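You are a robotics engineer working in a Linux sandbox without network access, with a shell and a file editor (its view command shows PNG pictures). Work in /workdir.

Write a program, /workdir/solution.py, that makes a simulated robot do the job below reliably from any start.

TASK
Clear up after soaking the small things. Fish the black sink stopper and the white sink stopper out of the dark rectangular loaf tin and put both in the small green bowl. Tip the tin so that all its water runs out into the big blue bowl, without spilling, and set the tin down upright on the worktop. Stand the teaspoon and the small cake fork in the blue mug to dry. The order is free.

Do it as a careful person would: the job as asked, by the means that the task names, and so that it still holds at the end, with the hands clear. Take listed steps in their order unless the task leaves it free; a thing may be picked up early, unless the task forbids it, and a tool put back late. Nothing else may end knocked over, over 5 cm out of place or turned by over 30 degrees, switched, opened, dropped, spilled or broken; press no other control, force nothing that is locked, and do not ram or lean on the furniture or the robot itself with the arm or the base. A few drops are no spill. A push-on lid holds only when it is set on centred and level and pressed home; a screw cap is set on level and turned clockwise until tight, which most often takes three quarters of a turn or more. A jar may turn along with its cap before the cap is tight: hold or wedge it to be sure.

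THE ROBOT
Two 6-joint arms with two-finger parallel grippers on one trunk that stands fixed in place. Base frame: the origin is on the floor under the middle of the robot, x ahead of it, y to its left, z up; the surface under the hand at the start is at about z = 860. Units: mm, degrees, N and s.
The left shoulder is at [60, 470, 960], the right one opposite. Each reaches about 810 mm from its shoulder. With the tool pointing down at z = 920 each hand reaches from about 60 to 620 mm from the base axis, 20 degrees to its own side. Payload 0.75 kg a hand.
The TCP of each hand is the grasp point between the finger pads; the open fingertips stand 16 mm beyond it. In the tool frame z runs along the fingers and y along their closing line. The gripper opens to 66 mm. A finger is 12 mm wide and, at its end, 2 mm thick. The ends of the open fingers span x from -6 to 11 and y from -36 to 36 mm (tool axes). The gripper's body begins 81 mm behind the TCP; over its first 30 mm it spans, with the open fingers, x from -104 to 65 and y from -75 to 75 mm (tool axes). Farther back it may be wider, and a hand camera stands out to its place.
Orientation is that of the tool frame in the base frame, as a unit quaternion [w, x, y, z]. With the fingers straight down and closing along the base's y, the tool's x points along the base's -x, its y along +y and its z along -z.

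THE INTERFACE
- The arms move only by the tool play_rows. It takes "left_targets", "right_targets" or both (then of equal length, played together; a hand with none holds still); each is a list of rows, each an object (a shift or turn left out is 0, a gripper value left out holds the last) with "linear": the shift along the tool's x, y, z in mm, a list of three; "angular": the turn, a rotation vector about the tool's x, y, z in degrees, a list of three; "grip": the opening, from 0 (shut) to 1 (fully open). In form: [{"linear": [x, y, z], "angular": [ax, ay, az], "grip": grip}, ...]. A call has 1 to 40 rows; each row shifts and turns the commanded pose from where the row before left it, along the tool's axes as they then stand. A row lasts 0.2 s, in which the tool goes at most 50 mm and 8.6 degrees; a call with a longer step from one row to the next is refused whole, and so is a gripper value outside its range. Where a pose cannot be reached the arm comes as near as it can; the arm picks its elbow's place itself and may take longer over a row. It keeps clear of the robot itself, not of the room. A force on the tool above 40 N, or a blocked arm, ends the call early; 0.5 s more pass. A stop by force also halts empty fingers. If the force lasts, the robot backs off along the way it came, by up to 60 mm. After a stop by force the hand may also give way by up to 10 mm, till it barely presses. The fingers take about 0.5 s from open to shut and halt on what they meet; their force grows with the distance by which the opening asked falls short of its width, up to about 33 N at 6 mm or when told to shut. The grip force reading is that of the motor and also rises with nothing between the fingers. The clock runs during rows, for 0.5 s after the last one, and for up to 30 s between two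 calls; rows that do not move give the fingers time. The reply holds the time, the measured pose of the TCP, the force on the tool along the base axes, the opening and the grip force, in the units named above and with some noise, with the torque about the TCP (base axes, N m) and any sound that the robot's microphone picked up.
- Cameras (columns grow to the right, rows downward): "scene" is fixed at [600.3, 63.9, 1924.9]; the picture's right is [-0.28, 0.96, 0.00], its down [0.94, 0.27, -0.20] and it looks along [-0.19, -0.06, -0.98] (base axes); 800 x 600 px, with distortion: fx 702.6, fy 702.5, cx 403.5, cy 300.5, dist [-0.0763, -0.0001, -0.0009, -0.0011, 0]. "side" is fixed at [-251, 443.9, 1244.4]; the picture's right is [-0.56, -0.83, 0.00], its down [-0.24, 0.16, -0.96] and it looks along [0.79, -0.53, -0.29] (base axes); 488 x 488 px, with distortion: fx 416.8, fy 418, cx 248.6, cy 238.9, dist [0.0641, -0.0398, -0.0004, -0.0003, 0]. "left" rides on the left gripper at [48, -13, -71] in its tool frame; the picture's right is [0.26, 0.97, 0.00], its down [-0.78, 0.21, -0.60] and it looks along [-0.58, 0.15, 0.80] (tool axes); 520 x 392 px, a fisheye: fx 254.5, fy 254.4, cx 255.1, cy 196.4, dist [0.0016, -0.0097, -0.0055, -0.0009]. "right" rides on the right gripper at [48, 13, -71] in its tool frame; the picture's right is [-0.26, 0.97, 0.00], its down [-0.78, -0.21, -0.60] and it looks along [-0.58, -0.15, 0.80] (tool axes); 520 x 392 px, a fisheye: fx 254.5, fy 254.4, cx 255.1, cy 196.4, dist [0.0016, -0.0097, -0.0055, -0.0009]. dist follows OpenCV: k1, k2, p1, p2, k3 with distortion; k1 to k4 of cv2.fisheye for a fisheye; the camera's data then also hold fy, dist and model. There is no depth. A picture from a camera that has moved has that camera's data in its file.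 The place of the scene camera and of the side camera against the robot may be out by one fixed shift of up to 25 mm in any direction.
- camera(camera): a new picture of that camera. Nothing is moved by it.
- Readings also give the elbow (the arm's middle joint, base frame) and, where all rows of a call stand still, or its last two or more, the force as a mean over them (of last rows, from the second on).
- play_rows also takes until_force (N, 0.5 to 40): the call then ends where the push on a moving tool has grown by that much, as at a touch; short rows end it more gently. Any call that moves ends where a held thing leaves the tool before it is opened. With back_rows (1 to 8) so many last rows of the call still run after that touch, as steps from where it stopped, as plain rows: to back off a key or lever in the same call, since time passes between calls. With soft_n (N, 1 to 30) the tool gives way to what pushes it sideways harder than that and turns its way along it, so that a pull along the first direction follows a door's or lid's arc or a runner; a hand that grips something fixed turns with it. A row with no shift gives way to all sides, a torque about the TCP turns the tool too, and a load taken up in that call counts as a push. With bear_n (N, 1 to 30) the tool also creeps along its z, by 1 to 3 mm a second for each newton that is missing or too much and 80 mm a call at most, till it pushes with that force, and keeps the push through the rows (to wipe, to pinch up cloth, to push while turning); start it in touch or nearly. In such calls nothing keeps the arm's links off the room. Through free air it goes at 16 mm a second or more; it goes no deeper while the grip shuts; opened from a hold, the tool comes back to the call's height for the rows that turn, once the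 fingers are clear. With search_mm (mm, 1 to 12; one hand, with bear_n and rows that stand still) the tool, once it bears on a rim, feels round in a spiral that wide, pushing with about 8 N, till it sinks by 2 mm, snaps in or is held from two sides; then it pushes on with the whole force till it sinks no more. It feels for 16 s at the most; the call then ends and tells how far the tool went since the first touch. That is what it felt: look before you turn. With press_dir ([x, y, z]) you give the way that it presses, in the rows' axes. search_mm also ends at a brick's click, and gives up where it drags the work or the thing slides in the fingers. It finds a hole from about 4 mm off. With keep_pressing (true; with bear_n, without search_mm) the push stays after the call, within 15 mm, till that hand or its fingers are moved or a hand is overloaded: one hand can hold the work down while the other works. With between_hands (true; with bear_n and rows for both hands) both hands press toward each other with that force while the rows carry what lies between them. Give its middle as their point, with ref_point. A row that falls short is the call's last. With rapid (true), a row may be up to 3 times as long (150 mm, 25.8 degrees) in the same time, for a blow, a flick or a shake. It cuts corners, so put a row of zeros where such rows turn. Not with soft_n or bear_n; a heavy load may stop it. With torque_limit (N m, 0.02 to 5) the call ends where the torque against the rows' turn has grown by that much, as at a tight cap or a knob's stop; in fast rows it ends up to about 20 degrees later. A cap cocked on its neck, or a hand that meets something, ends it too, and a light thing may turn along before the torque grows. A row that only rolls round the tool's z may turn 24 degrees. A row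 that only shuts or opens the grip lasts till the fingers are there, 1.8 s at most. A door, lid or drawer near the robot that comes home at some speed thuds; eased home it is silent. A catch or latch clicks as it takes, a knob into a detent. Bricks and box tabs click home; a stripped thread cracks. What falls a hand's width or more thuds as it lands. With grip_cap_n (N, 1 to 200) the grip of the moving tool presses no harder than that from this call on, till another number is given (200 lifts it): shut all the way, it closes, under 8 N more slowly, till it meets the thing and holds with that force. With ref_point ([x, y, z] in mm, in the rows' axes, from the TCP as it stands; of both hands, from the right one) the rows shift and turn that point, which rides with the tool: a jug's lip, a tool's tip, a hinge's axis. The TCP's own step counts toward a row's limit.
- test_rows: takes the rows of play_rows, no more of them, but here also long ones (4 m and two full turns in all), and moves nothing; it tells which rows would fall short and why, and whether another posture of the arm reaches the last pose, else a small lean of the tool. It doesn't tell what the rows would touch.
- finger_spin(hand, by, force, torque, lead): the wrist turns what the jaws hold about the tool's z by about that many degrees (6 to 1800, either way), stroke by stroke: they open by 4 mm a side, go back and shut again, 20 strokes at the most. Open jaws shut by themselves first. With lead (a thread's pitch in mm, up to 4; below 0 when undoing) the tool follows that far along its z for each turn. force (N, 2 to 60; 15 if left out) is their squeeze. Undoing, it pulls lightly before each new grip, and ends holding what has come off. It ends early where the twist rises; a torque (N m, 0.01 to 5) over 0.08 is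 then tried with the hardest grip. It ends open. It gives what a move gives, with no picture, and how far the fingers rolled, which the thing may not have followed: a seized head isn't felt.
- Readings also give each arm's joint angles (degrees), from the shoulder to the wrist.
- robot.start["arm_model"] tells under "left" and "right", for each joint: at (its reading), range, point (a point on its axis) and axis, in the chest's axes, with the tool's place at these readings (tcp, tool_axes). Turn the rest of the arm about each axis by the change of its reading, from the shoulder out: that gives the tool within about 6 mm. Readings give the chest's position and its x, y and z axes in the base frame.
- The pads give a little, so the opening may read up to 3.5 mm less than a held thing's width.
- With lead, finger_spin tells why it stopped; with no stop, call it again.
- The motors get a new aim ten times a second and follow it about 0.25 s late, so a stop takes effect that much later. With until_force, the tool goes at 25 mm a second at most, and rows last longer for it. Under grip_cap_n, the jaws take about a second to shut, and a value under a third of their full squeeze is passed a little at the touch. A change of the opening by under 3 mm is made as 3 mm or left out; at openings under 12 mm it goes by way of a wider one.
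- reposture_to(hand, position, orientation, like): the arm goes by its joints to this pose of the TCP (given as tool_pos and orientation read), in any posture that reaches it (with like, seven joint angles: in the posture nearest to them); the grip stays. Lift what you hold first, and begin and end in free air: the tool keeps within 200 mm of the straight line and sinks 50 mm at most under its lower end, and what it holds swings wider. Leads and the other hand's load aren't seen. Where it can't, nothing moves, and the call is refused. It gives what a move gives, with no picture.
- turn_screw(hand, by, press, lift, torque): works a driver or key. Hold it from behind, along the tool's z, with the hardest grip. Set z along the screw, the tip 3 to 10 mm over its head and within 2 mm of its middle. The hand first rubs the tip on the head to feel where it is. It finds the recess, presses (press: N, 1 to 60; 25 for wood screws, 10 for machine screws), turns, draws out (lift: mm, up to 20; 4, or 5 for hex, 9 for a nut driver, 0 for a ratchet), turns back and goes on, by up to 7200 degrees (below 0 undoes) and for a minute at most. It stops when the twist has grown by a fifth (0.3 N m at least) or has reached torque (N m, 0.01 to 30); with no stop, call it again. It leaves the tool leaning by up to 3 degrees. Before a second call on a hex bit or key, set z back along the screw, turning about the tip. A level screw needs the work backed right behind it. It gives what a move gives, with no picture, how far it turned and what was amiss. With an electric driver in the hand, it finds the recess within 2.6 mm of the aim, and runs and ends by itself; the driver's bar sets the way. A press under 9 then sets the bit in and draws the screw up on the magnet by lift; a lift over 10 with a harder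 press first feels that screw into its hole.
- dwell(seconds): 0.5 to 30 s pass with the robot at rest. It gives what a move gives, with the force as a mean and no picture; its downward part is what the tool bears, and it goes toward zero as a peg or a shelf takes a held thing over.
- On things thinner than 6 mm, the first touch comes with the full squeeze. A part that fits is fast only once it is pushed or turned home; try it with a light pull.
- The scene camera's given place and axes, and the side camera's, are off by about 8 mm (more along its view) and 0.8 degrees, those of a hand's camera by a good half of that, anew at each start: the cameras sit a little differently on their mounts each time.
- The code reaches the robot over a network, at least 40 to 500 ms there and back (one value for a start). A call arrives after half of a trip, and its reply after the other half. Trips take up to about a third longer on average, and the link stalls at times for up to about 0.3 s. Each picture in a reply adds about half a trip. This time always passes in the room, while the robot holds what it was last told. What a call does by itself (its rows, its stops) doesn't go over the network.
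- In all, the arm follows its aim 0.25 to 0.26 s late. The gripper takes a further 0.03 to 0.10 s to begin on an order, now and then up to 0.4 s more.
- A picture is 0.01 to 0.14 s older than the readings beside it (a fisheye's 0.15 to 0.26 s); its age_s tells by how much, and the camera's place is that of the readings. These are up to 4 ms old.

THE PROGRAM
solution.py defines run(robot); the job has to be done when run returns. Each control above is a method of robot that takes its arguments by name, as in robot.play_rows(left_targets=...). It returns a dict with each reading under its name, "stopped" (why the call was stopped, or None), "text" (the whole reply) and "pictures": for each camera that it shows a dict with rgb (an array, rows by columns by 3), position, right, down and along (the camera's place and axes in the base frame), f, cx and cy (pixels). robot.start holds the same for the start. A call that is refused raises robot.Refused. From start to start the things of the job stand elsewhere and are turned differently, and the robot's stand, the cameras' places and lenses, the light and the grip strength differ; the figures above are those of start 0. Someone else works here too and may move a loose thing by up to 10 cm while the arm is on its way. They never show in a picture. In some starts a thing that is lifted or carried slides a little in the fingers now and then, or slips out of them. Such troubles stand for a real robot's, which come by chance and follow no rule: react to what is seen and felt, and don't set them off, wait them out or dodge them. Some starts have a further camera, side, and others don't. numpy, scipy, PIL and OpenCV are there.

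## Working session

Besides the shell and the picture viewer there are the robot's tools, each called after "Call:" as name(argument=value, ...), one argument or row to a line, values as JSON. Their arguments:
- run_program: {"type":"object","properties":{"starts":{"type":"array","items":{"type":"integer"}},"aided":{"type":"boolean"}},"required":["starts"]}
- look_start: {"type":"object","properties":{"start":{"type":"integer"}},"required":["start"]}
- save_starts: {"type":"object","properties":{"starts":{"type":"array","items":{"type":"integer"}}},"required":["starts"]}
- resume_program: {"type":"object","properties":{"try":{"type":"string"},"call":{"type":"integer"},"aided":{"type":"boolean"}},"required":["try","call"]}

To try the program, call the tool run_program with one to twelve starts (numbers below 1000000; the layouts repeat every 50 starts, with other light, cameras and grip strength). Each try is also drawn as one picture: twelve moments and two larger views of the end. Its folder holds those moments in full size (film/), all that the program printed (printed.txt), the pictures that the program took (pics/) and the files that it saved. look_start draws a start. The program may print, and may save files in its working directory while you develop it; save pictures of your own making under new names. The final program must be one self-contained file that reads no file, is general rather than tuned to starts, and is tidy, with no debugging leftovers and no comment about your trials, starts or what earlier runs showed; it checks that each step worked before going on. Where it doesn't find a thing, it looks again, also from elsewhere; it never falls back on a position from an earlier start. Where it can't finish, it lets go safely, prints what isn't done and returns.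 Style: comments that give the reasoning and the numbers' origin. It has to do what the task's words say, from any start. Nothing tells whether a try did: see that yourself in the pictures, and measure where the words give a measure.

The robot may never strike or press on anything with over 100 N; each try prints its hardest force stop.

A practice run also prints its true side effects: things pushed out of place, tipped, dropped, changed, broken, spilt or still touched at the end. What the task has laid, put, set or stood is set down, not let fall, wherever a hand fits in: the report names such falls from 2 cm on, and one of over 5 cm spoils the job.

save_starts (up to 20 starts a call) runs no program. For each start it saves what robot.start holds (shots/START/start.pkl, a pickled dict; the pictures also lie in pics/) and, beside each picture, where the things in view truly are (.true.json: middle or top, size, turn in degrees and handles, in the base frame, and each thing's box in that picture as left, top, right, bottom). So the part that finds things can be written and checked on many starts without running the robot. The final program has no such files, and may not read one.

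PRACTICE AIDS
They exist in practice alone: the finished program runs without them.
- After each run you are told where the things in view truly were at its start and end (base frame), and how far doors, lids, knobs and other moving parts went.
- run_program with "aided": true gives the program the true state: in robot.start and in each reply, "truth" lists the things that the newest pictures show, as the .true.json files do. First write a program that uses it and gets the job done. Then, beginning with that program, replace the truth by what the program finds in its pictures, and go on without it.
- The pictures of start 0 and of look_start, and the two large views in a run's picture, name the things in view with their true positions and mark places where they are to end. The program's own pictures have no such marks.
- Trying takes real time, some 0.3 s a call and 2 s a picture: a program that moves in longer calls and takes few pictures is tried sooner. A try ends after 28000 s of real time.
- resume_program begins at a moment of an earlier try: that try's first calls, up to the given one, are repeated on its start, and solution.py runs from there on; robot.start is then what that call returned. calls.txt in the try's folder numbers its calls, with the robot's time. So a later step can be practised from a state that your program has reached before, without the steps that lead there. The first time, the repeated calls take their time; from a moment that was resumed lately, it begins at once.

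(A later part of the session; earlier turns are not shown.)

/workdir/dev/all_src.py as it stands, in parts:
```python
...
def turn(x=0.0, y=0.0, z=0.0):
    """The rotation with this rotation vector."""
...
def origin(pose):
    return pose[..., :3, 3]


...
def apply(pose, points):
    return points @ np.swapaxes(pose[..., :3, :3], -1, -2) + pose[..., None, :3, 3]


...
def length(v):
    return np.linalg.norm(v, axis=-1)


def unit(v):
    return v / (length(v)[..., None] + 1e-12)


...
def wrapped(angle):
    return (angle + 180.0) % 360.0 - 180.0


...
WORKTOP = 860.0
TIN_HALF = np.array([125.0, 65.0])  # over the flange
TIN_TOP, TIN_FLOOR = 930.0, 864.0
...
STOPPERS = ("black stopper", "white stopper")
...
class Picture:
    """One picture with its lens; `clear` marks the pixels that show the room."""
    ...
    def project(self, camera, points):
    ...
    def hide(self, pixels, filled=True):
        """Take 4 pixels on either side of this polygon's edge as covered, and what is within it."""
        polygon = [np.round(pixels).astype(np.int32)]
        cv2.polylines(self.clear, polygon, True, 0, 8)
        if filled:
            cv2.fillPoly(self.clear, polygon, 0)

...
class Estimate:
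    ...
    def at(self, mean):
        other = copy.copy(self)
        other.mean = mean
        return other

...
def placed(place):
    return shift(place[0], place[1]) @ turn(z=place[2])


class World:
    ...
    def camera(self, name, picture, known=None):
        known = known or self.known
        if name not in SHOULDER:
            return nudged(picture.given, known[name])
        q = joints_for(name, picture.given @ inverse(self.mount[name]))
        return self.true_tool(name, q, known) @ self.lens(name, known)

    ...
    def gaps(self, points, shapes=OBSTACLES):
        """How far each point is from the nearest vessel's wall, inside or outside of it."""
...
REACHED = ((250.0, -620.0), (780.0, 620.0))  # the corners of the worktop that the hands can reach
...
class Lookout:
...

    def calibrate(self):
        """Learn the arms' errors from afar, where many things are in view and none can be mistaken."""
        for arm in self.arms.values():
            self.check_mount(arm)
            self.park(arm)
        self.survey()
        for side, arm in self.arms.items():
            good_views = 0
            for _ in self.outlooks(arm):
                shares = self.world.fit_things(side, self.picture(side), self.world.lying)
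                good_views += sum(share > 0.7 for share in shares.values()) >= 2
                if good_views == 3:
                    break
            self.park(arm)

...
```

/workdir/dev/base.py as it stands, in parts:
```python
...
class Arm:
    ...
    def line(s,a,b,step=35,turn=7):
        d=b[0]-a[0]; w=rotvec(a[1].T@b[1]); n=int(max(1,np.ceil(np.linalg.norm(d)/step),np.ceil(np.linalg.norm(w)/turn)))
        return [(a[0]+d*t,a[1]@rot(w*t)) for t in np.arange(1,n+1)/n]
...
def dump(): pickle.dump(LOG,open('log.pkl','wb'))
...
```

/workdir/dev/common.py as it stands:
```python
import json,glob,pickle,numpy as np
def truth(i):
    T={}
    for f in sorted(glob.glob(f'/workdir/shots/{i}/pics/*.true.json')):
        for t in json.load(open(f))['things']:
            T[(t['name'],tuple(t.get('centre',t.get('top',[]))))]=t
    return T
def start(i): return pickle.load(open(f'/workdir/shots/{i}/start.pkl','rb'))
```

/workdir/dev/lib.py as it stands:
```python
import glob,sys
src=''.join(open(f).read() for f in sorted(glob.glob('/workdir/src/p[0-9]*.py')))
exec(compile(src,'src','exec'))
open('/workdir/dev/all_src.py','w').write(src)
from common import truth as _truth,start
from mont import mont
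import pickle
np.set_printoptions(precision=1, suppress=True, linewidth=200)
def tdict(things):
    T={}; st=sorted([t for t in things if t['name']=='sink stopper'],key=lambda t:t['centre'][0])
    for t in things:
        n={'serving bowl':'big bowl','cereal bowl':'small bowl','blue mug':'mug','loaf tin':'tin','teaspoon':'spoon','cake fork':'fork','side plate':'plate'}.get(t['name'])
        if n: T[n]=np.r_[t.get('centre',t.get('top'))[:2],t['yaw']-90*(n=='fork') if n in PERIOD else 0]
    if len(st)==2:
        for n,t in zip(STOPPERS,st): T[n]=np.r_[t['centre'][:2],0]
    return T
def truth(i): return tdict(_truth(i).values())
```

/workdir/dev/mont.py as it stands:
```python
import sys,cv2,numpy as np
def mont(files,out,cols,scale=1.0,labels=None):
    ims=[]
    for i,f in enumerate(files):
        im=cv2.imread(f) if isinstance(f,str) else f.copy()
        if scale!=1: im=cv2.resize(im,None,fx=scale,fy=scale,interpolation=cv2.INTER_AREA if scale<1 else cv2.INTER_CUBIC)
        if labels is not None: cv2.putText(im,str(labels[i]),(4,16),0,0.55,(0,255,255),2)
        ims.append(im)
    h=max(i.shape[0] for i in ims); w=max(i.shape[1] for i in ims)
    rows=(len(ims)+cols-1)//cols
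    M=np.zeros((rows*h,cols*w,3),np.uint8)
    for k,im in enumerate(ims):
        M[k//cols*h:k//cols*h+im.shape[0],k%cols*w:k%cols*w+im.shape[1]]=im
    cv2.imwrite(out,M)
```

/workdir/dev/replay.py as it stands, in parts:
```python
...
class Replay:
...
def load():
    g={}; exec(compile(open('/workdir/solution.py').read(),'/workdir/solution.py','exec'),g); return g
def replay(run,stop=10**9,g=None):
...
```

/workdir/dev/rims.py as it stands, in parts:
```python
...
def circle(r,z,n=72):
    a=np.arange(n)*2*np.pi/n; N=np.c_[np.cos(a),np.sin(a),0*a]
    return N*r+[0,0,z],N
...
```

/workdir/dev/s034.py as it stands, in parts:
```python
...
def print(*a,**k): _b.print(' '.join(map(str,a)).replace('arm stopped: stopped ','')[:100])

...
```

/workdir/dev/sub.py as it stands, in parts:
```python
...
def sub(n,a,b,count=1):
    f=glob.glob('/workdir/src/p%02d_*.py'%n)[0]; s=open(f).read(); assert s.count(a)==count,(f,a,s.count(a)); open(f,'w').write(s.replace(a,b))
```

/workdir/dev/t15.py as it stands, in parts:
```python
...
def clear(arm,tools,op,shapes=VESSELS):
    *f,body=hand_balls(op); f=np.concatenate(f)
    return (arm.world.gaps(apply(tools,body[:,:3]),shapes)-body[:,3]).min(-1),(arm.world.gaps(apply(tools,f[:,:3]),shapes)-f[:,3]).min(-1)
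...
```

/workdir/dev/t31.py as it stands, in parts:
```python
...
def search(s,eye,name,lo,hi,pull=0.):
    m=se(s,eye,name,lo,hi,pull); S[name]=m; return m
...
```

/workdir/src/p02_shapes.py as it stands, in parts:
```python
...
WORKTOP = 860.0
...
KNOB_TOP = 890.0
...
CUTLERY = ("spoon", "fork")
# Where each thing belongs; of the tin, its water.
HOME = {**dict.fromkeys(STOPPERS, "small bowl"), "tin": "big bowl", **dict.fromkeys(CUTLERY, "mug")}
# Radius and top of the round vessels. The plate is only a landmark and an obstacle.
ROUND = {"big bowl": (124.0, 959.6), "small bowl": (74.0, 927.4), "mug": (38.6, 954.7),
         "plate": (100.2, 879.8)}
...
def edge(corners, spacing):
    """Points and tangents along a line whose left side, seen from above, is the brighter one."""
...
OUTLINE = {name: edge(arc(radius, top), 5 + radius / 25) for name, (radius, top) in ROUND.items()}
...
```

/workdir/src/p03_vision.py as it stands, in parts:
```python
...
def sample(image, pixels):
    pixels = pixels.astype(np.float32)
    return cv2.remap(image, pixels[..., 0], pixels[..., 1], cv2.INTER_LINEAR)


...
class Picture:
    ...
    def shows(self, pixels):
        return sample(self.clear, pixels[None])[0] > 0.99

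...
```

```bash
cd /workdir/dev; ls ../runs/*/rec.pkl | sed 's/.*runs.//; s/.rec.pkl//' | tr '\n' ' '; df -h /workdir | tail -1; cat > t32.py <<'E'
"""collect (picture, eye, truth) of surveys and outlooks -> /tmp/set_RUN.pkl"""
import sys,pickle,copy,numpy as np,replay as R
from lib import tdict
for run in sys.argv[1:]:
    run,stop=run.split(',')
    g={}; exec(compile(open('s%s.py'%run[:3]).read(),'s','exec'),g); g['print']=lambda *a,**k:None
    L=g['Lookout']; orig=L.picture; out=[]; pend=[]
    def flush(s):
        for i,cam,p in pend:
            W=s.world
            if 'tin' not in W.known: continue
            p=copy.deepcopy(p); eye=W.camera(cam,p)
            for n in W.lying&set(g['VESSELS']):
                rim=g['apply'](W[n],g['OUTLINE'][n][:,0]*[*(1-4/g['TIN_HALF']*(n=='tin')),1]); p.hide(p.project(eye,rim),filled=False)
            T={}
            for k in range(i+1):
                if s.robot.log[k][2].get('truth'): T.update(tdict(s.robot.log[k][2]['truth']))
            d=p.__dict__; d['rgb']=d['rgb'].astype('uint8')
            out.append(dict(run=run,i=i,cam=cam,p=d,eye=eye,T=T,vessels={n:W.known[n].copy() for n in W.lying&set(g['VESSELS'])}))
        pend.clear()
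    def pic(s,camera):
        flush(s); p=orig(s,camera); m=s.robot.meta[s.robot.i]
        if any(x.startswith(('survey','calibrate')) for x in m[-5:]): pend.append((s.robot.i,camera,p))
        return p
    L.picture=pic; R.Replay.meta=pickle.load(open(f'/workdir/runs/{run}/meta.pkl','rb'))
    sw=g['Arm'].read
    K={}
    def read(s,reply):
        if K: flush(K['s'])
        sw(s,reply)
    g['Arm'].read=read; ini=L.calibrate
    def cal(s): K['s']=s; ini(s)
    L.calibrate=cal
    R.replay(run,int(stop),g); pickle.dump(out,open(f'/tmp/set_{run}.pkl','wb')); print(run,len(out))
E
(python t32.py 034_start59,140 034_start60,85 034_start62,125 034_start64,100 032_start50,22 032_start51,22 032_start52,22 032_start53,22 032_start54,22 > /tmp/a.txt 2>&1 &  python t32.py 034_start66,100 034_start68,45 034_start72,90 034_start75,90 032_start55,22 032_start56,22 032_start57,22 032_start58,22 032_start61,22 > /tmp/b.txt 2>&1; wait); cat /tmp/a.txt /tmp/b.txt | grep -v ended
```

```text
010_start0 011_start0 012_start0 013_start0 013_start13 014_start13 014_start3 015_start0 016_start0 016_start1 017_start1 017_start2 017_start3 017_start4 017_start5 017_start6 018_start2 018_start3 018_start4 018_start5 018_start7 018_start8 019_start10 019_start11 019_start12 019_start20 019_start22 019_start29 019_start31 019_start33 019_start39 019_start5 019_start7 019_start9 021_start11 021_start13 021_start14 021_start15 021_start5 021_start7 022_start11 022_start13 022_start14 022_start15 022_start16 022_start17 022_start18 022_start19 022_start5 022_start7 023_start11 023_start14 023_start17 024_start11 024_start14 024_start17 025_start12 025_start21 025_start22 025_start23 025_start24 025_start25 025_start26 025_start27 025_start39 025_start5 027_start37 028_start51 028_start52 028_start54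 029_start51 029_start52 029_start54 029_start56 030_start51 030_start52 030_start56 031_start51 031_start52 031_start56 031_start57 032_start50 032_start51 032_start52 032_start53 032_start54 032_start55 032_start56 032_start57 032_start58 032_start59 032_start60 032_start61 033_start50 033_start52 034_start59 034_start60 034_start62 034_start64 034_start66 034_start68 034_start72 034_start75 /dev/vda        252G   14G   69G  17% /
034_start59 21
034_start60 17
034_start62 19
034_start64 20
032_start50 7
032_start51 7
032_start52 7
032_start53 7
032_start54 7
034_start66 17
skip 38
skip 40
skip 42
reuse at 44
skip 44
034_start68 8
034_start72 12
034_start75 12
032_start55 7
032_start56 7
032_start57 7
032_start58 7
032_start61 7
```

```bash
cd /workdir/dev; sed -n 1,20p sub.py; python - <<'E'
from sub import sub
sub(2,'''# The turn after which a thing looks the same again.''','''# A piece of cutlery ends where its outline ends. Edges that run on for 24 mm beyond either end
# count against a match, which rules out longer things such as a brush's handle.
RUN_ON = np.concatenate([edge([(x + 24 * side, y * side, 865), (x - 24 * side, y * side, 865)], 4)
                         for x, y in ((-86, 5), (86, 8)) for side in (0.5, -0.5)])
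# The turn after which a thing looks the same again.''')
E
python - <<'E'
import re
p='/workdir/src/p02_shapes.py'; s=open(p).read()
s=s.replace('''RUN_ON = np.concatenate([edge([(x + 24 * side, y * side, 865), (x - 24 * side, y * side, 865)], 4)
                         for x, y in ((-86, 5), (86, 8)) for side in (0.5, -0.5)])''','''RUN_ON = np.concatenate([edge([(x - 12 * side, y * side, 865), (x + 12 * side, y * side, 865)], 4)
                         for x, y in ((-86, 5), (86, 8)) for side in (1, -1)])''')
open(p,'w').write(s)
E
python - <<'E'
from sub import sub
sub(3,'''        points, tangents = OUTLINE[name][:, 0], OUTLINE[name][:, 1]
        level''','''        count = len(OUTLINE[name])
        points, tangents = np.r_[OUTLINE[name], RUN_ON if name in CUTLERY else RUN_ON[:0]].swapaxes(0, 1)
        level''')
sub(3,'''            normals = apply(turn(z=yaw + 90), tangents) + [0, 0, 1]
            np.add.at(stencil, (row, column), normals / len(points))''','''            normals = apply(turn(z=yaw + 90), tangents)
            normals[:count, 2] += 1
            np.add.at(stencil, (row, column), normals / count)''')
E
cat > t33.py <<'E'
"""true and false cutlery scores on the collected pictures"""
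from lib import *
import lib
V=sys.argv[1]; R0=RUN_ON.copy()
if V=='0': lib.RUN_ON=R0[:0]
elif V!='1': exec(V)
out=[]
for f in sorted(glob.glob('/tmp/set_*.pkl')):
    for k,d in enumerate(pickle.load(open(f,'rb'))):
        if d['cam']=='scene' and k==0: continue
        p=Picture.__new__(Picture); p.__dict__.update(d['p']); W=World.__new__(World); W.known=d['vessels']; W.lying=set(d['vessels'])
        for n in CUTLERY:
            for m in p.search(d['eye'],n,*REACHED):
                if W.gaps(np.r_[m[1:3],KNOB_TOP][None])[0]<=5: continue
                kind='false'
                for o in CUTLERY:
                    if o in d['T']:
                        dd=length(m[1:3]-d['T'][o][:2])
                        if dd<22 and abs(wrapped(m[3]-d['T'][o][2]))<25: kind='true' if o==n else 'twin'
                        elif dd<75 and kind=='false': kind='part'
                out.append((d['run'],d['i'],d['cam'],n,kind,*m))
pickle.dump(out,open(sys.argv[2],'wb'))
E
time (python t33.py 0 /tmp/o0.pkl & python t33.py 1 /tmp/o1.pkl; wait)
```

```text
import glob
def sub(n,a,b,count=1):
    f=glob.glob('/workdir/src/p%02d_*.py'%n)[0]; s=open(f).read(); assert s.count(a)==count,(f,a,s.count(a)); open(f,'w').write(s.replace(a,b))
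real	9m16.163s
user	16m56.059s
sys	0m3.805s
```

```bash
cd /workdir/dev; cat > t34.py <<'E'
import pickle,sys,numpy as np
np.set_printoptions(precision=2,suppress=True,linewidth=220)
for f in sys.argv[1:]:
    O=pickle.load(open(f,'rb')); print(f)
    for scene in (1,0):
        for n in ('spoon','fork'):
            for kind in ('true','part','false'):
                v=sorted([o for o in O if (o[2]=='scene')==scene and o[3]==n and o[4]==kind],key=lambda o:o[5])
                s=np.array([o[5] for o in v])
                if kind=='true': print(' scene' if scene else ' hand',n,kind,len(s),np.percentile(s,[0,5,10,25,50,100]))
                else: print('    ',kind,len(s),' '.join('%.2f(%d,%d)%s/%d'%(o[5],o[6],o[7],o[0][-2:],o[1]) for o in v[::-1][:7]))
E
python t34.py /tmp/o0.pkl /tmp/o1.pkl
```

```text
/tmp/o0.pkl
 scene spoon true 30 [0.65 0.67 0.68 0.92 0.94 0.98]
     part 76 0.75(504,-60)72/22 0.74(444,-138)60/22 0.74(678,-50)72/83 0.74(434,-220)60/80 0.72(316,-144)75/22 0.72(330,-2)59/50 0.72(306,-128)75/40
     false 147 0.85(700,-390)59/22 0.84(702,-390)59/78 0.84(700,-390)59/50 0.83(700,-390)59/35 0.82(702,-390)59/106 0.82(702,-390)59/79 0.82(338,618)64/55
 scene fork true 33 [0.85 0.87 0.88 0.9  0.92 0.95]
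     part 67 0.77(486,-258)62/22 0.76(486,-258)62/45 0.76(488,-258)62/32 0.76(432,-208)59/50 0.76(432,-208)59/22 0.75(434,-208)59/79 0.75(486,-256)62/82
     false 161 0.85(700,-390)59/22 0.84(700,-390)59/50 0.84(700,-390)59/35 0.82(702,-390)59/106 0.82(702,-390)59/78 0.81(702,-390)59/79 0.81(778,-282)68/22
 hand spoon true 71 [0.57 0.69 0.78 0.9  0.94 0.98]
     part 105 0.91(476,-272)51/13 0.90(470,-276)60/13 0.87(424,-88)58/13 0.85(400,-122)57/9 0.84(448,-66)62/9 0.83(444,-56)62/13 0.80(434,-232)75/18
     false 693 0.92(694,-350)59/110 0.91(574,328)57/9 0.90(744,-460)61/11 0.90(698,-404)75/11 0.90(362,288)68/11 0.90(324,242)72/16 0.90(550,-590)72/18
 hand fork true 60 [0.73 0.82 0.84 0.87 0.9  0.96]
     part 90 0.90(460,-84)62/13 0.90(428,-94)58/13 0.89(418,-174)50/13 0.87(494,-278)66/20 0.86(416,-178)50/20 0.85(454,-74)62/9 0.83(450,-60)62/13
     false 702 0.90(708,-388)59/110 0.89(366,300)68/11 0.89(702,-414)75/11 0.88(754,-376)57/11 0.88(750,-472)61/11 0.88(328,280)72/16 0.88(708,-378)59/11
/tmp/o1.pkl
 scene spoon true 28 [0.69 0.7  0.74 0.93 0.95 1.1 ]
     part 69 0.82(314,-142)75/22 0.78(444,-138)60/22 0.78(428,-10)75/86 0.77(316,-140)75/40 0.74(500,-60)72/22 0.72(486,-236)62/22 0.70(436,-184)59/79
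     false 172 0.88(700,-390)59/22 0.87(700,-390)59/35 0.87(702,-390)59/78 0.86(702,-390)59/79 0.86(778,-280)68/22 0.85(702,-390)59/106 0.84(700,-390)59/50
 scene fork true 33 [0.82 0.82 0.85 0.88 0.9  0.95]
     part 67 0.83(314,-144)75/22 0.79(432,-208)59/22 0.79(434,-208)59/79 0.79(312,-140)75/40 0.79(432,-208)59/50 0.78(434,-208)59/78 0.77(432,-208)59/35
     false 133 0.86(700,-390)59/22 0.86(700,-390)59/35 0.86(484,-182)62/22 0.85(766,-270)75/40 0.85(774,-272)75/86 0.85(774,-272)75/22 0.84(774,-272)75/69
 hand spoon true 72 [0.58 0.71 0.78 0.89 0.93 1.1 ]
     part 119 0.89(476,-272)51/13 0.86(448,-66)62/9 0.85(400,-122)57/9 0.85(440,-120)55/20 0.84(424,-90)58/13 0.83(430,-466)54/18 0.82(428,-490)54/18
     false 680 0.97(326,244)72/16 0.97(324,262)72/16 0.95(682,-66)64/18 0.93(746,-466)61/11 0.93(504,-82)59/134 0.91(362,288)68/11 0.91(538,330)57/9
 hand fork true 62 [0.68 0.85 0.88 0.91 0.95 1.06]
     part 122 0.95(462,-90)62/13 0.93(428,-96)58/13 0.87(434,-260)68/16 0.84(424,-178)56/13 0.83(454,-74)62/9 0.83(418,-114)58/9 0.82(392,-86)56/9
     false 683 1.03(326,258)72/16 0.94(754,-486)61/11 0.93(536,328)57/9 0.93(698,-354)59/110 0.92(270,184)52/20 0.92(762,-420)66/11 0.91(508,-86)59/134
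```

```bash
cd /workdir/dev; cp ../old/src_e/p02_shapes.py ../old/src_e/p03_vision.py /tmp/; diff /tmp/p02_shapes.py ../src/p02_shapes.py; diff /tmp/p03_vision.py ../src/p03_vision.py; cat > t35.py <<'E'
"""flattened crops of all candidates -> /tmp/cands.pkl"""
from lib import *
O=pickle.load(open('/tmp/o0.pkl','rb')); S={}
for f in glob.glob('/tmp/set_*.pkl'):
    for d in pickle.load(open(f,'rb')): S[d['run'],d['i']]=d
def pic(o):
    d=S[o[0],o[1]]; p=Picture.__new__(Picture); p.__dict__.update(d['p']); p.rgb=p.rgb.astype(np.float32); return p,d['eye']
def crop(o):
    p,eye=pic(o); xs,ys=np.arange(-110,110,1.),np.arange(-40,40,1.)
    P=np.stack(np.broadcast_arrays(xs,ys[:,None],866.),-1); px=p.project(eye,apply(placed(o[6:9]),P))
    im=(255*(sample(p.rgb,px)[...,::-1]/255.)**.7*(.6+.4*sample(p.clear,px)[...,None])).astype('uint8'); im=cv2.resize(im,None,fx=1.4,fy=1.4)
    for x,y,_ in OUTLINE[o[3]][::2,0]: cv2.circle(im,(int(1.4*(x+110)),int(1.4*(y+40))),0,(0,0,255),-1)
    return im
if __name__=='__main__':
    ims=[];lab=[]
    for scene in (1,0):
        for kind,n,sg in (('false',18,-1),('true',12,1)):
            seen=set(); k=0
            for o in sorted([o for o in O if (o[2]=='scene')==scene and o[4]==kind],key=lambda o:sg*o[5]):
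                key=(o[0],int(o[6]/60),int(o[7]/60))
                if key in seen: continue
                seen.add(key); ims.append(crop(o)); lab.append('%s%s %.2f %s/%d'%(kind[0],o[3][0],o[5],o[0][-2:],o[1])); k+=1
                if k==n: break
    mont(ims,'z.png',6,1,lab)
E
python t35.py
```

```text
73a74,77
> # A piece of cutlery ends where its outline ends. Edges that run on for 24 mm beyond either end
> # count against a match, which rules out longer things such as a brush's handle.
> RUN_ON = np.concatenate([edge([(x - 12 * side, y * side, 865), (x + 12 * side, y * side, 865)], 4)
>                          for x, y in ((-86, 5), (86, 8)) for side in (1, -1)])
91c91,92
<         points, tangents = OUTLINE[name][:, 0], OUTLINE[name][:, 1]
---
>         count = len(OUTLINE[name])
>         points, tangents = np.r_[OUTLINE[name], RUN_ON if name in CUTLERY else RUN_ON[:0]].swapaxes(0, 1)
107,108c108,110
<             normals = apply(turn(z=yaw + 90), tangents) + [0, 0, 1]
<             np.add.at(stencil, (row, column), normals / len(points))
---
>             normals = apply(turn(z=yaw + 90), tangents)
>             normals[:count, 2] += 1
>             np.add.at(stencil, (row, column), normals / count)
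```

View /workdir/dev/z.png

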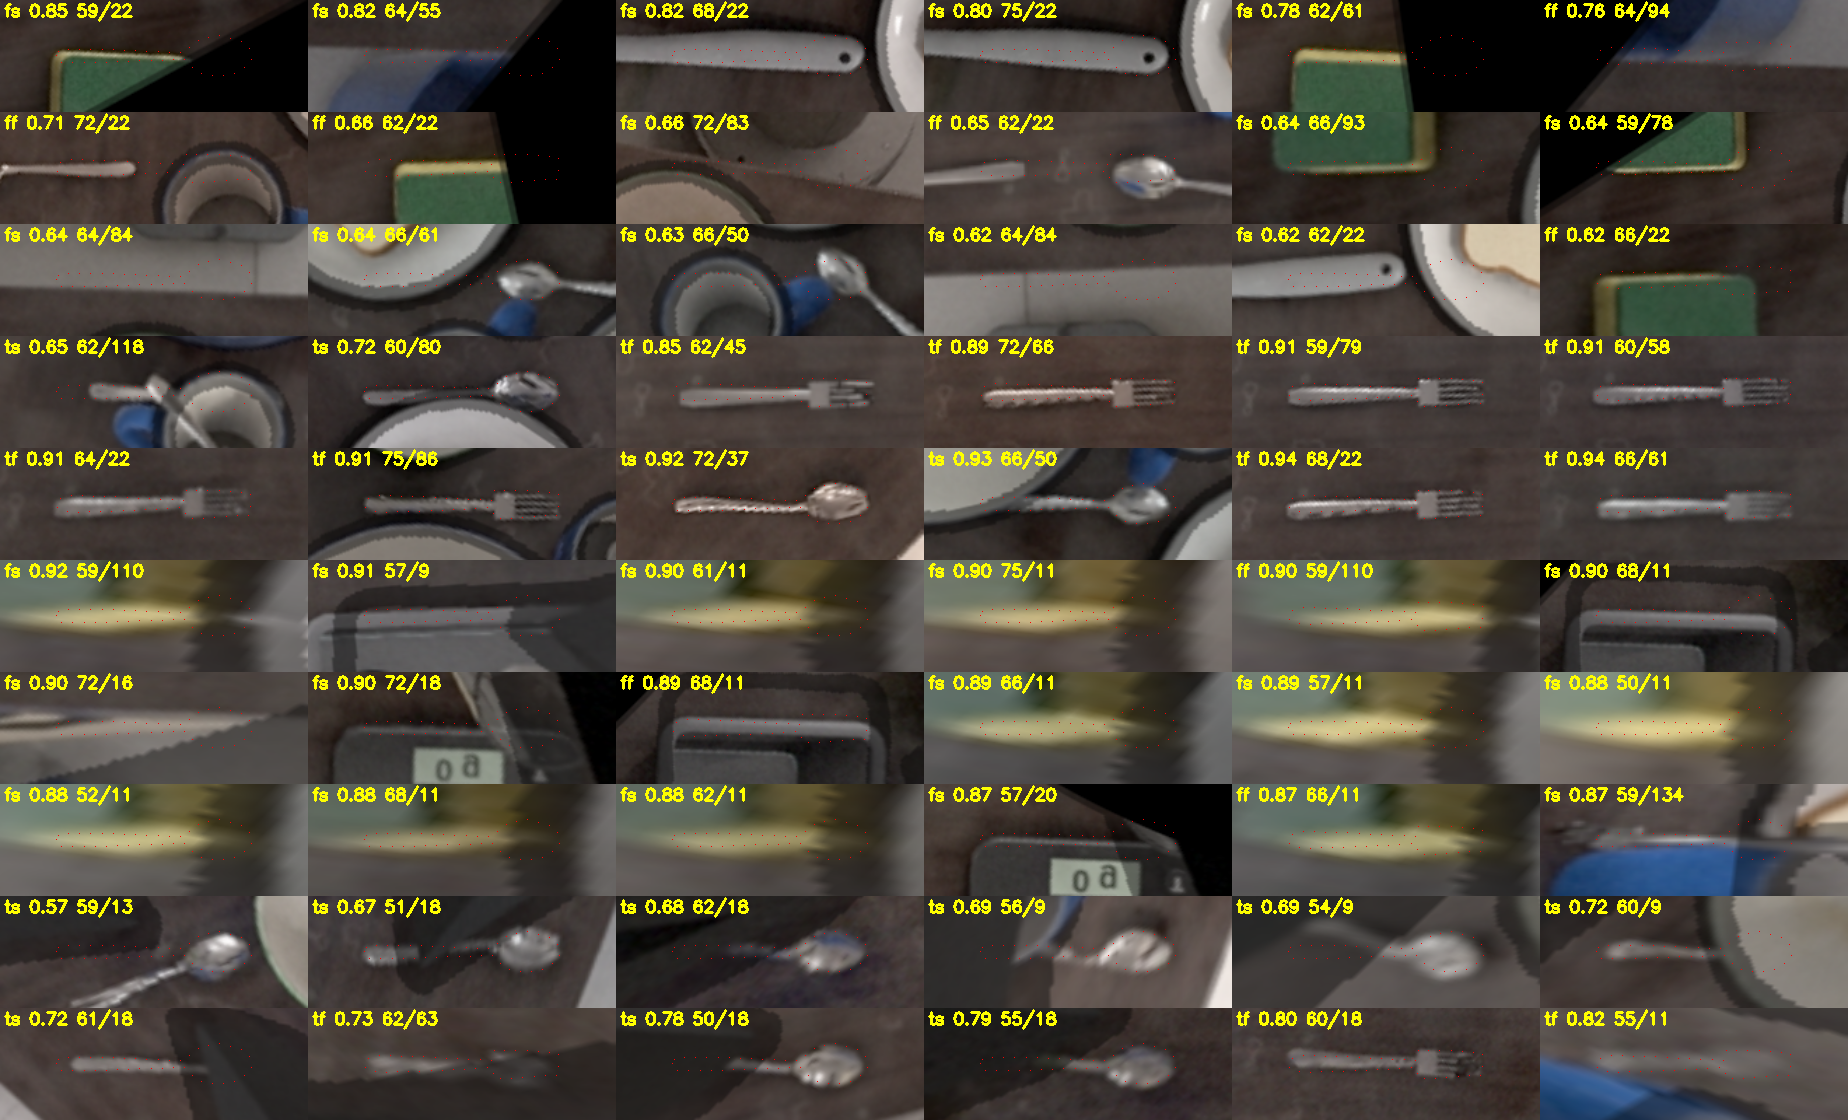

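```bash
cd /workdir/dev; cp ../old/src_e/p02_shapes.py ../old/src_e/p03_vision.py ../src/; cat > t36.py <<'E'
from t35 import *
FOOT={'big bowl':50,'small bowl':30,'mug':38,'plate':60}
cache={}
def masked(o):
    k=o[0],o[1]
    if k not in cache:
        p,eye=pic(o); p.clear=p.clear.copy()
        for n,pl in S[k]['vessels'].items():
            rim=apply(placed(pl),OUTLINE[n][:,0]); c=np.r_[pl[:2],WORKTOP]
            foot=c+(rim-c)*[1,1,0]*(0.85 if n=='tin' else FOOT[n]/ROUND[n][0])
            p.hide(cv2.convexHull(p.project(eye,np.r_[rim,foot]).astype(np.float32)))
        p.root=cv2.GaussianBlur(np.sqrt(255*p.rgb),(0,0),1.0); cache[k]=p,eye
    return cache[k]
def ring(o,off):
    p,eye=masked(o); pts,tan=OUTLINE[o[3]].swapaxes(0,1)
    P=apply(placed(o[6:9]),pts+off*apply(turn(z=-90),tan)); px=p.project(eye,P); ok=p.shows(px)
    own=p.shows(p.project(eye,apply(placed(o[6:9]),pts))).mean()
    if ok.sum()<10: return 0,own,0
    c=sample(p.root,px[None])[0][ok]; t=c.sum(-1); ref=np.median(c[t<=np.median(t)],0)
    d=np.abs(c-ref).max(-1)
    return (d<float(sys.argv[2])).mean(),own,ref.mean()
import matplotlib; matplotlib.use('Agg'); import matplotlib.pyplot as plt
fig,ax=plt.subplots(1,2,figsize=(16,7)); R=[]
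for o in O:
    if o[4] in('twin','part'): continue
    f,own,ref=ring(o,float(sys.argv[1]))
    if own<.5: continue
    R.append((o,f,own,ref))
for k,scene in enumerate((1,0)):
    for kind,c in (('false','r'),('true','g')):
        v=np.array([(o[5],f) for o,f,own,ref in R if (o[2]=='scene')==scene and o[4]==kind]); ax[k].plot(*v.T,'.',c=c)
plt.tight_layout(); plt.savefig('z.png',dpi=80)
R.sort(key=lambda r:-(r[0][5]-.5*(1-r[1])))
ims=[];lab=[]
for sel in ([r for r in R if r[0][4]=='false'][:24],[r for r in R if r[0][4]=='true'][-12:]):
    for o,f,own,ref in sel: ims.append(crop(o)); lab.append('%s%s %.2f %.2f %d %s/%d'%(o[4][0],o[2][0],o[5],f,ref,o[0][-2:],o[1]))
mont(ims,'m0.png',6,1,lab)
a,b=cv2.imread('z.png'),cv2.imread('m0.png'); a=cv2.resize(a,(b.shape[1],500),interpolation=cv2.INTER_AREA); cv2.imwrite('z.png',np.r_[a,b])
E
python t36.py 7 18
```

```text
Traceback (most recent call last):
  File "/workdir/dev/t36.py", line 22, in <module>
    import matplotlib; matplotlib.use('Agg'); import matplotlib.pyplot as plt
    ^^^^^^^^^^^^^^^^^
ModuleNotFoundError: No module named 'matplotlib'
```

View /workdir/dev/z.png

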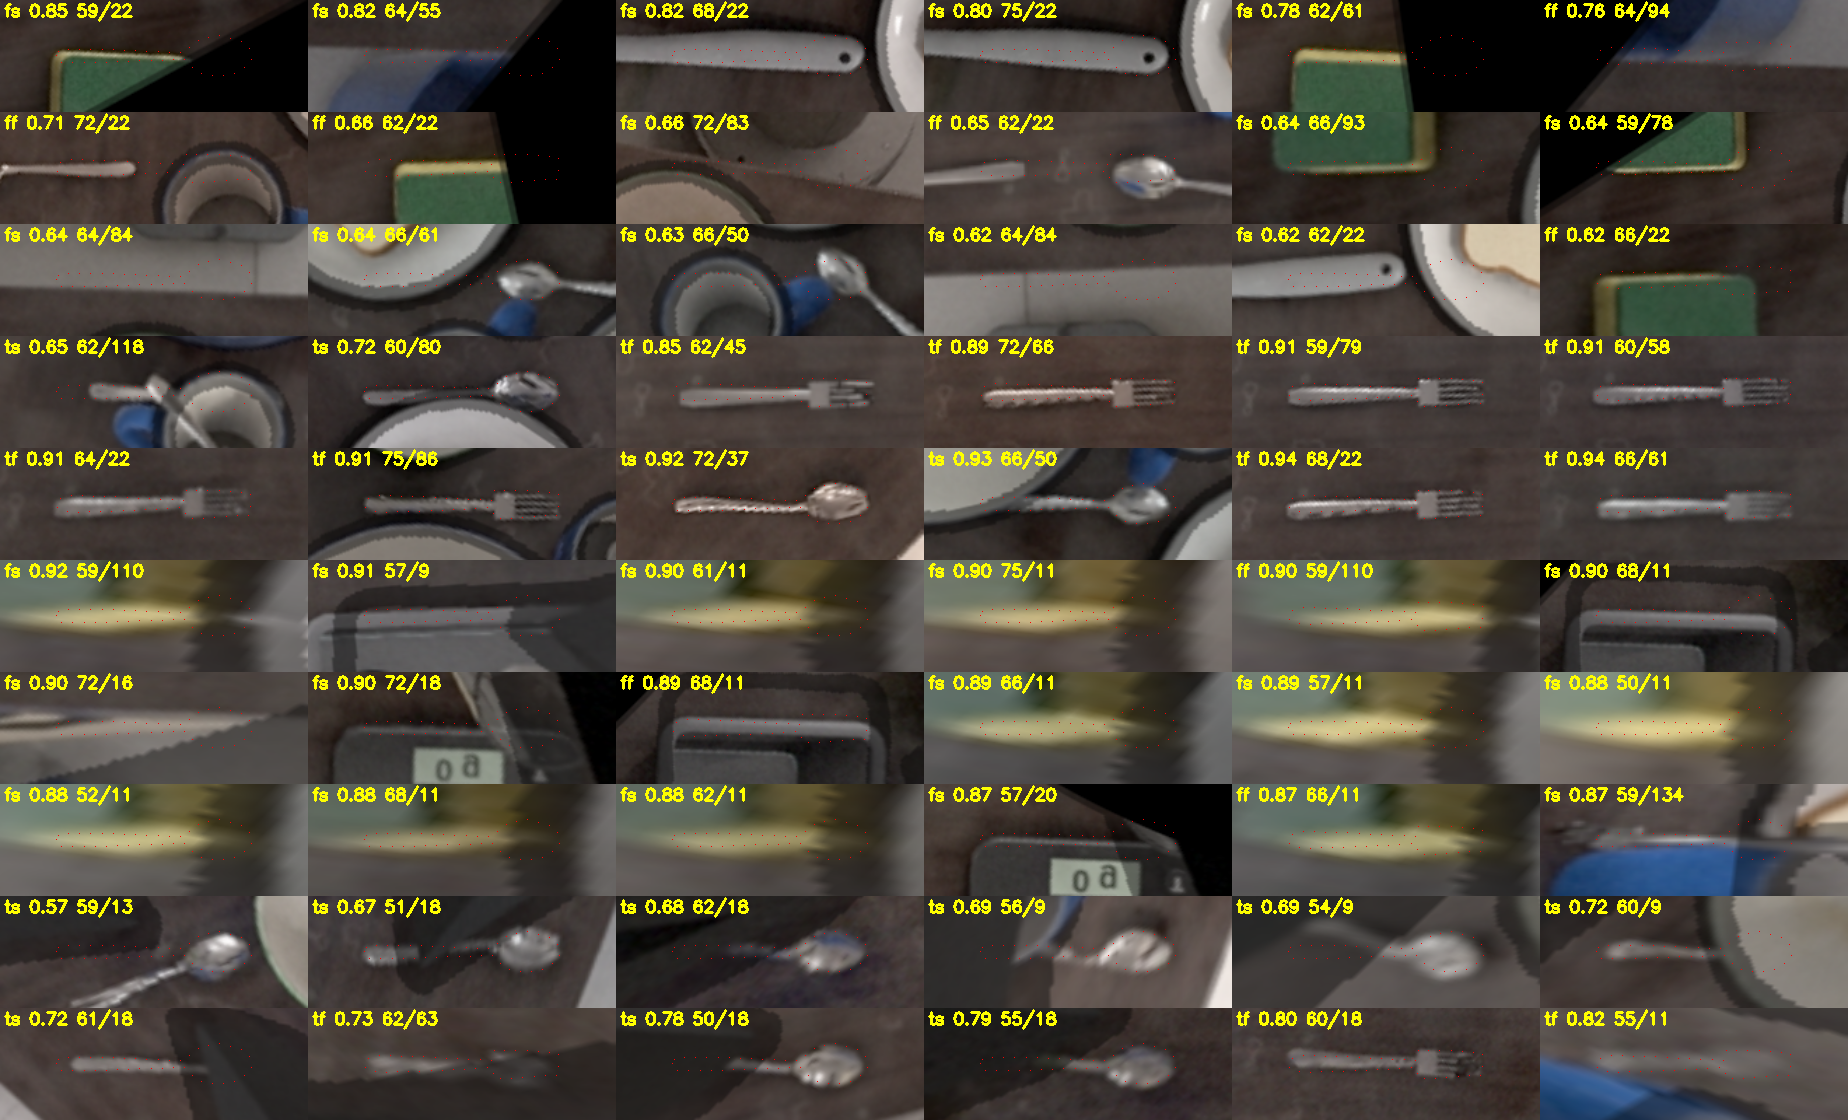

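```bash
cd /workdir/dev; python - <<'E'
s=open('t36.py').read()
s=s.replace("import matplotlib; matplotlib.use('Agg'); import matplotlib.pyplot as plt\nfig,ax=plt.subplots(1,2,figsize=(16,7)); R=[]","R=[]; a=np.full((400,1848,3),255,'uint8')")
s=s.replace("; ax[k].plot(*v.T,'.',c=c)","\n        for x,y in v: cv2.circle(a,(int(k*924+(x-.5)*1800),int(390-380*y)),3,(0,0,255) if c=='r' else (0,160,0),-1)\n    for x in range(6): cv2.line(a,(k*924+180*x,0),(k*924+180*x,400),(99,99,99))")
s=s.replace("plt.tight_layout(); plt.savefig('z.png',dpi=80)\n","")
s=s.replace("a,b=cv2.imread('z.png'),cv2.imread('m0.png'); a=cv2.resize(a,(b.shape[1],500),interpolation=cv2.INTER_AREA)","b=cv2.imread('m0.png'); a=cv2.resize(a,(b.shape[1],400),interpolation=cv2.INTER_AREA)")
open('t36.py','w').write(s)
E
python t36.py 7 18 && echo ok
```

```text
ok
```

View /workdir/dev/z.png

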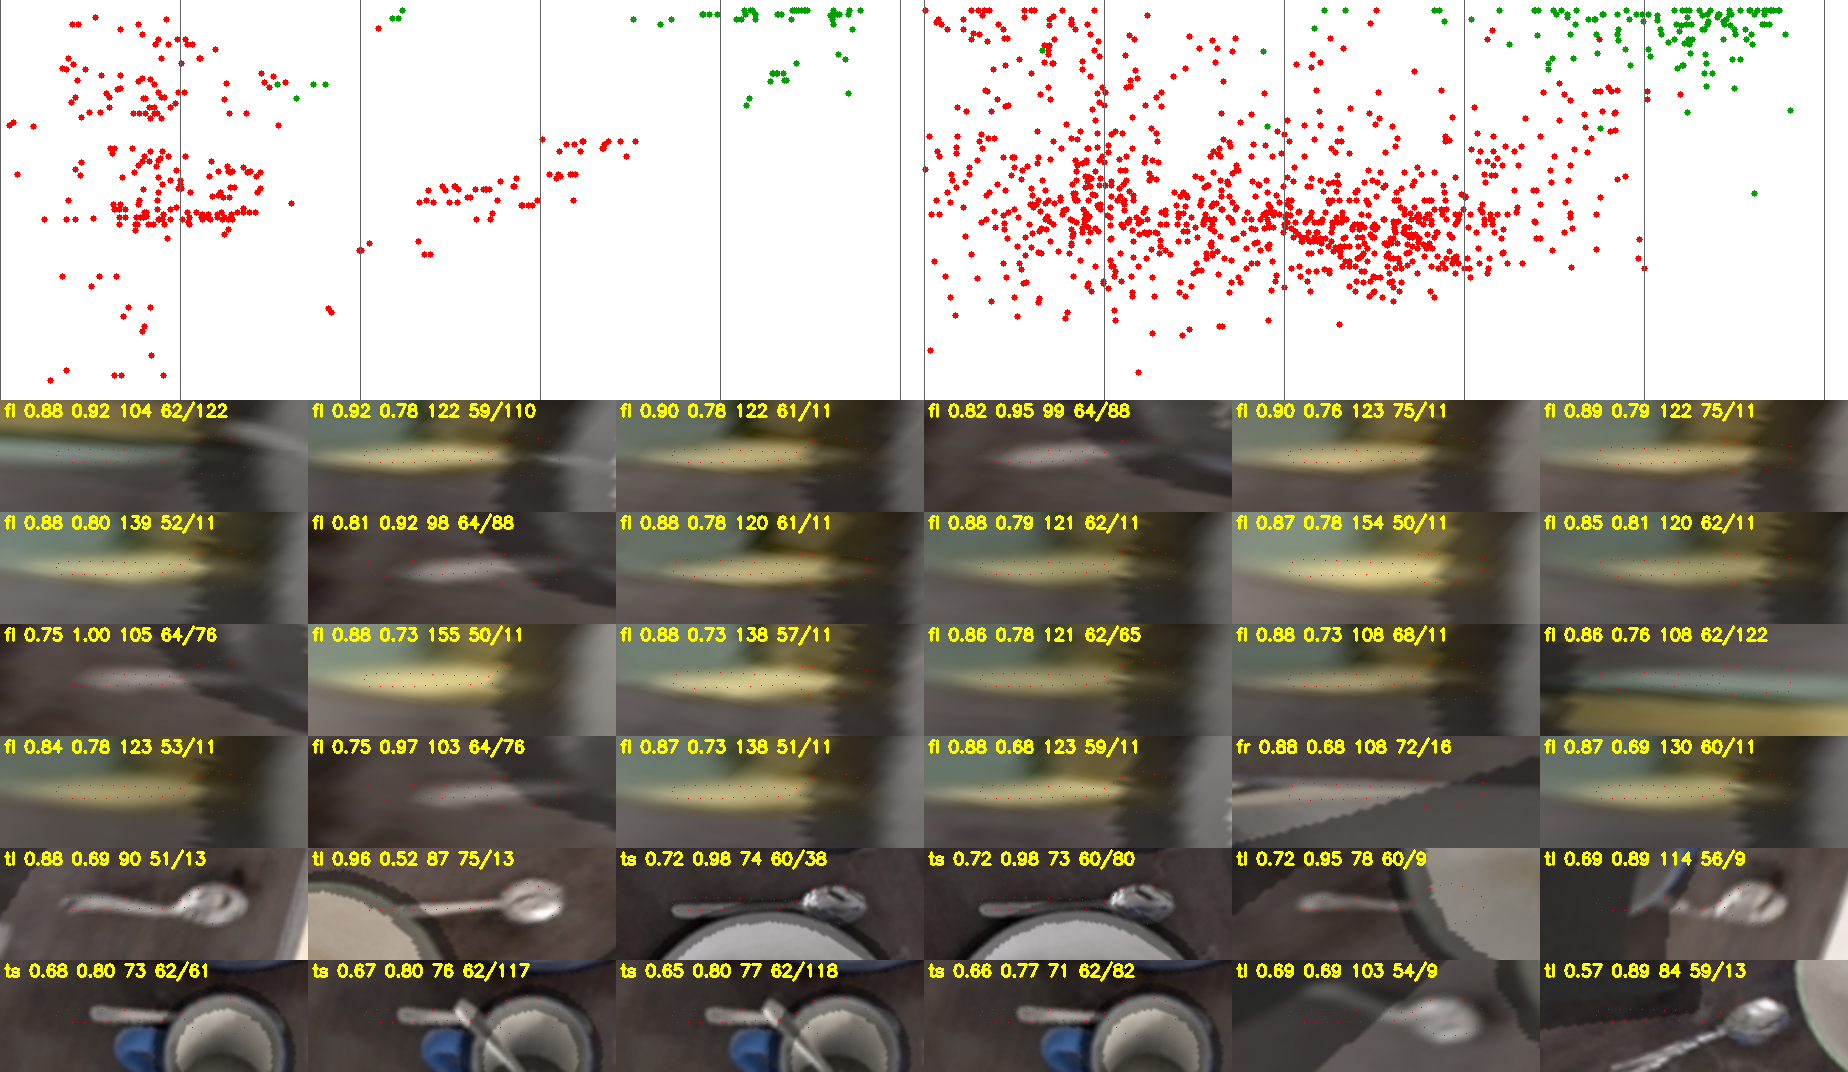

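```bash
cd /workdir/dev; cat > t37.py <<'E'
"""true and false scores of stoppers and round vessels on the collected pictures"""
from lib import *
out=[];S={}
for f in sorted(glob.glob('/tmp/set_*.pkl')):
    for k,d in enumerate(pickle.load(open(f,'rb'))):
        if d['cam']=='scene' and k==0: continue
        p=Picture.__new__(Picture); p.__dict__.update(d['p']); W=World.__new__(World); W.known=d['vessels']; W.lying=set(d['vessels']); S[d['run'],d['i']]=p,d['eye']
        for n in STOPPERS:
            for m in p.search(d['eye'],n,*REACHED):
                if W.gaps(np.r_[m[1:3],KNOB_TOP][None])[0]<=5: continue
                if length(m[1:3]-W.known['small bowl'][:2])<74: continue
                dd={o:length(m[1:3]-d['T'][o][:2]) for o in STOPPERS if o in d['T']}
                kind='true' if dd.get(n,99)<15 else 'twin' if min(dd.values(),default=99)<15 else 'false'
                out.append((d['run'],d['i'],d['cam'],n,kind,*m,unit(origin(d['eye'])-[*m[1:3],870])[2]))
np.set_printoptions(precision=2); ims=[];lab=[]
for scene in (1,0):
    for n in STOPPERS:
        for kind in ('true','twin','false'):
            v=sorted([o for o in out if (o[2]=='scene')==scene and o[3]==n and o[4]==kind and o[-1]>.5],key=lambda o:-o[5]); s=np.array([o[5] for o in v])
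            print(scene,n,kind,len(s),np.percentile(s,[0,5,25,50,75,95,100]))
            if kind=='false':
              seen=set();k=0
              for o in v:
                key=(o[0],int(o[6]/60),int(o[7]/60))
                if key in seen: continue
                seen.add(key); p,eye=S[o[0],o[1]]; xs=np.arange(-60,60,.7); P=np.stack(np.broadcast_arrays(xs+o[6],xs[:,None]+o[7],870.),-1); px=p.project(eye,P)
                ims.append((255*(sample(p.rgb.astype('float32'),px)[...,::-1]/255.)**.7*(.6+.4*sample(p.clear,px)[...,None])).astype('uint8')); lab.append('%s%s %.2f %d,%d'%(o[2][0],n[0],o[5],o[6],o[7])); k+=1
                if k==9: break
mont(ims,'z.png',9,1,lab)
E
python t37.py
```

```text
Traceback (most recent call last):
  File "/workdir/dev/t37.py", line 11, in <module>
    if length(m[1:3]-W.known['small bowl'][:2])<74: continue
                     ~~~~~~~^^^^^^^^^^^^^^
KeyError: 'small bowl'
```

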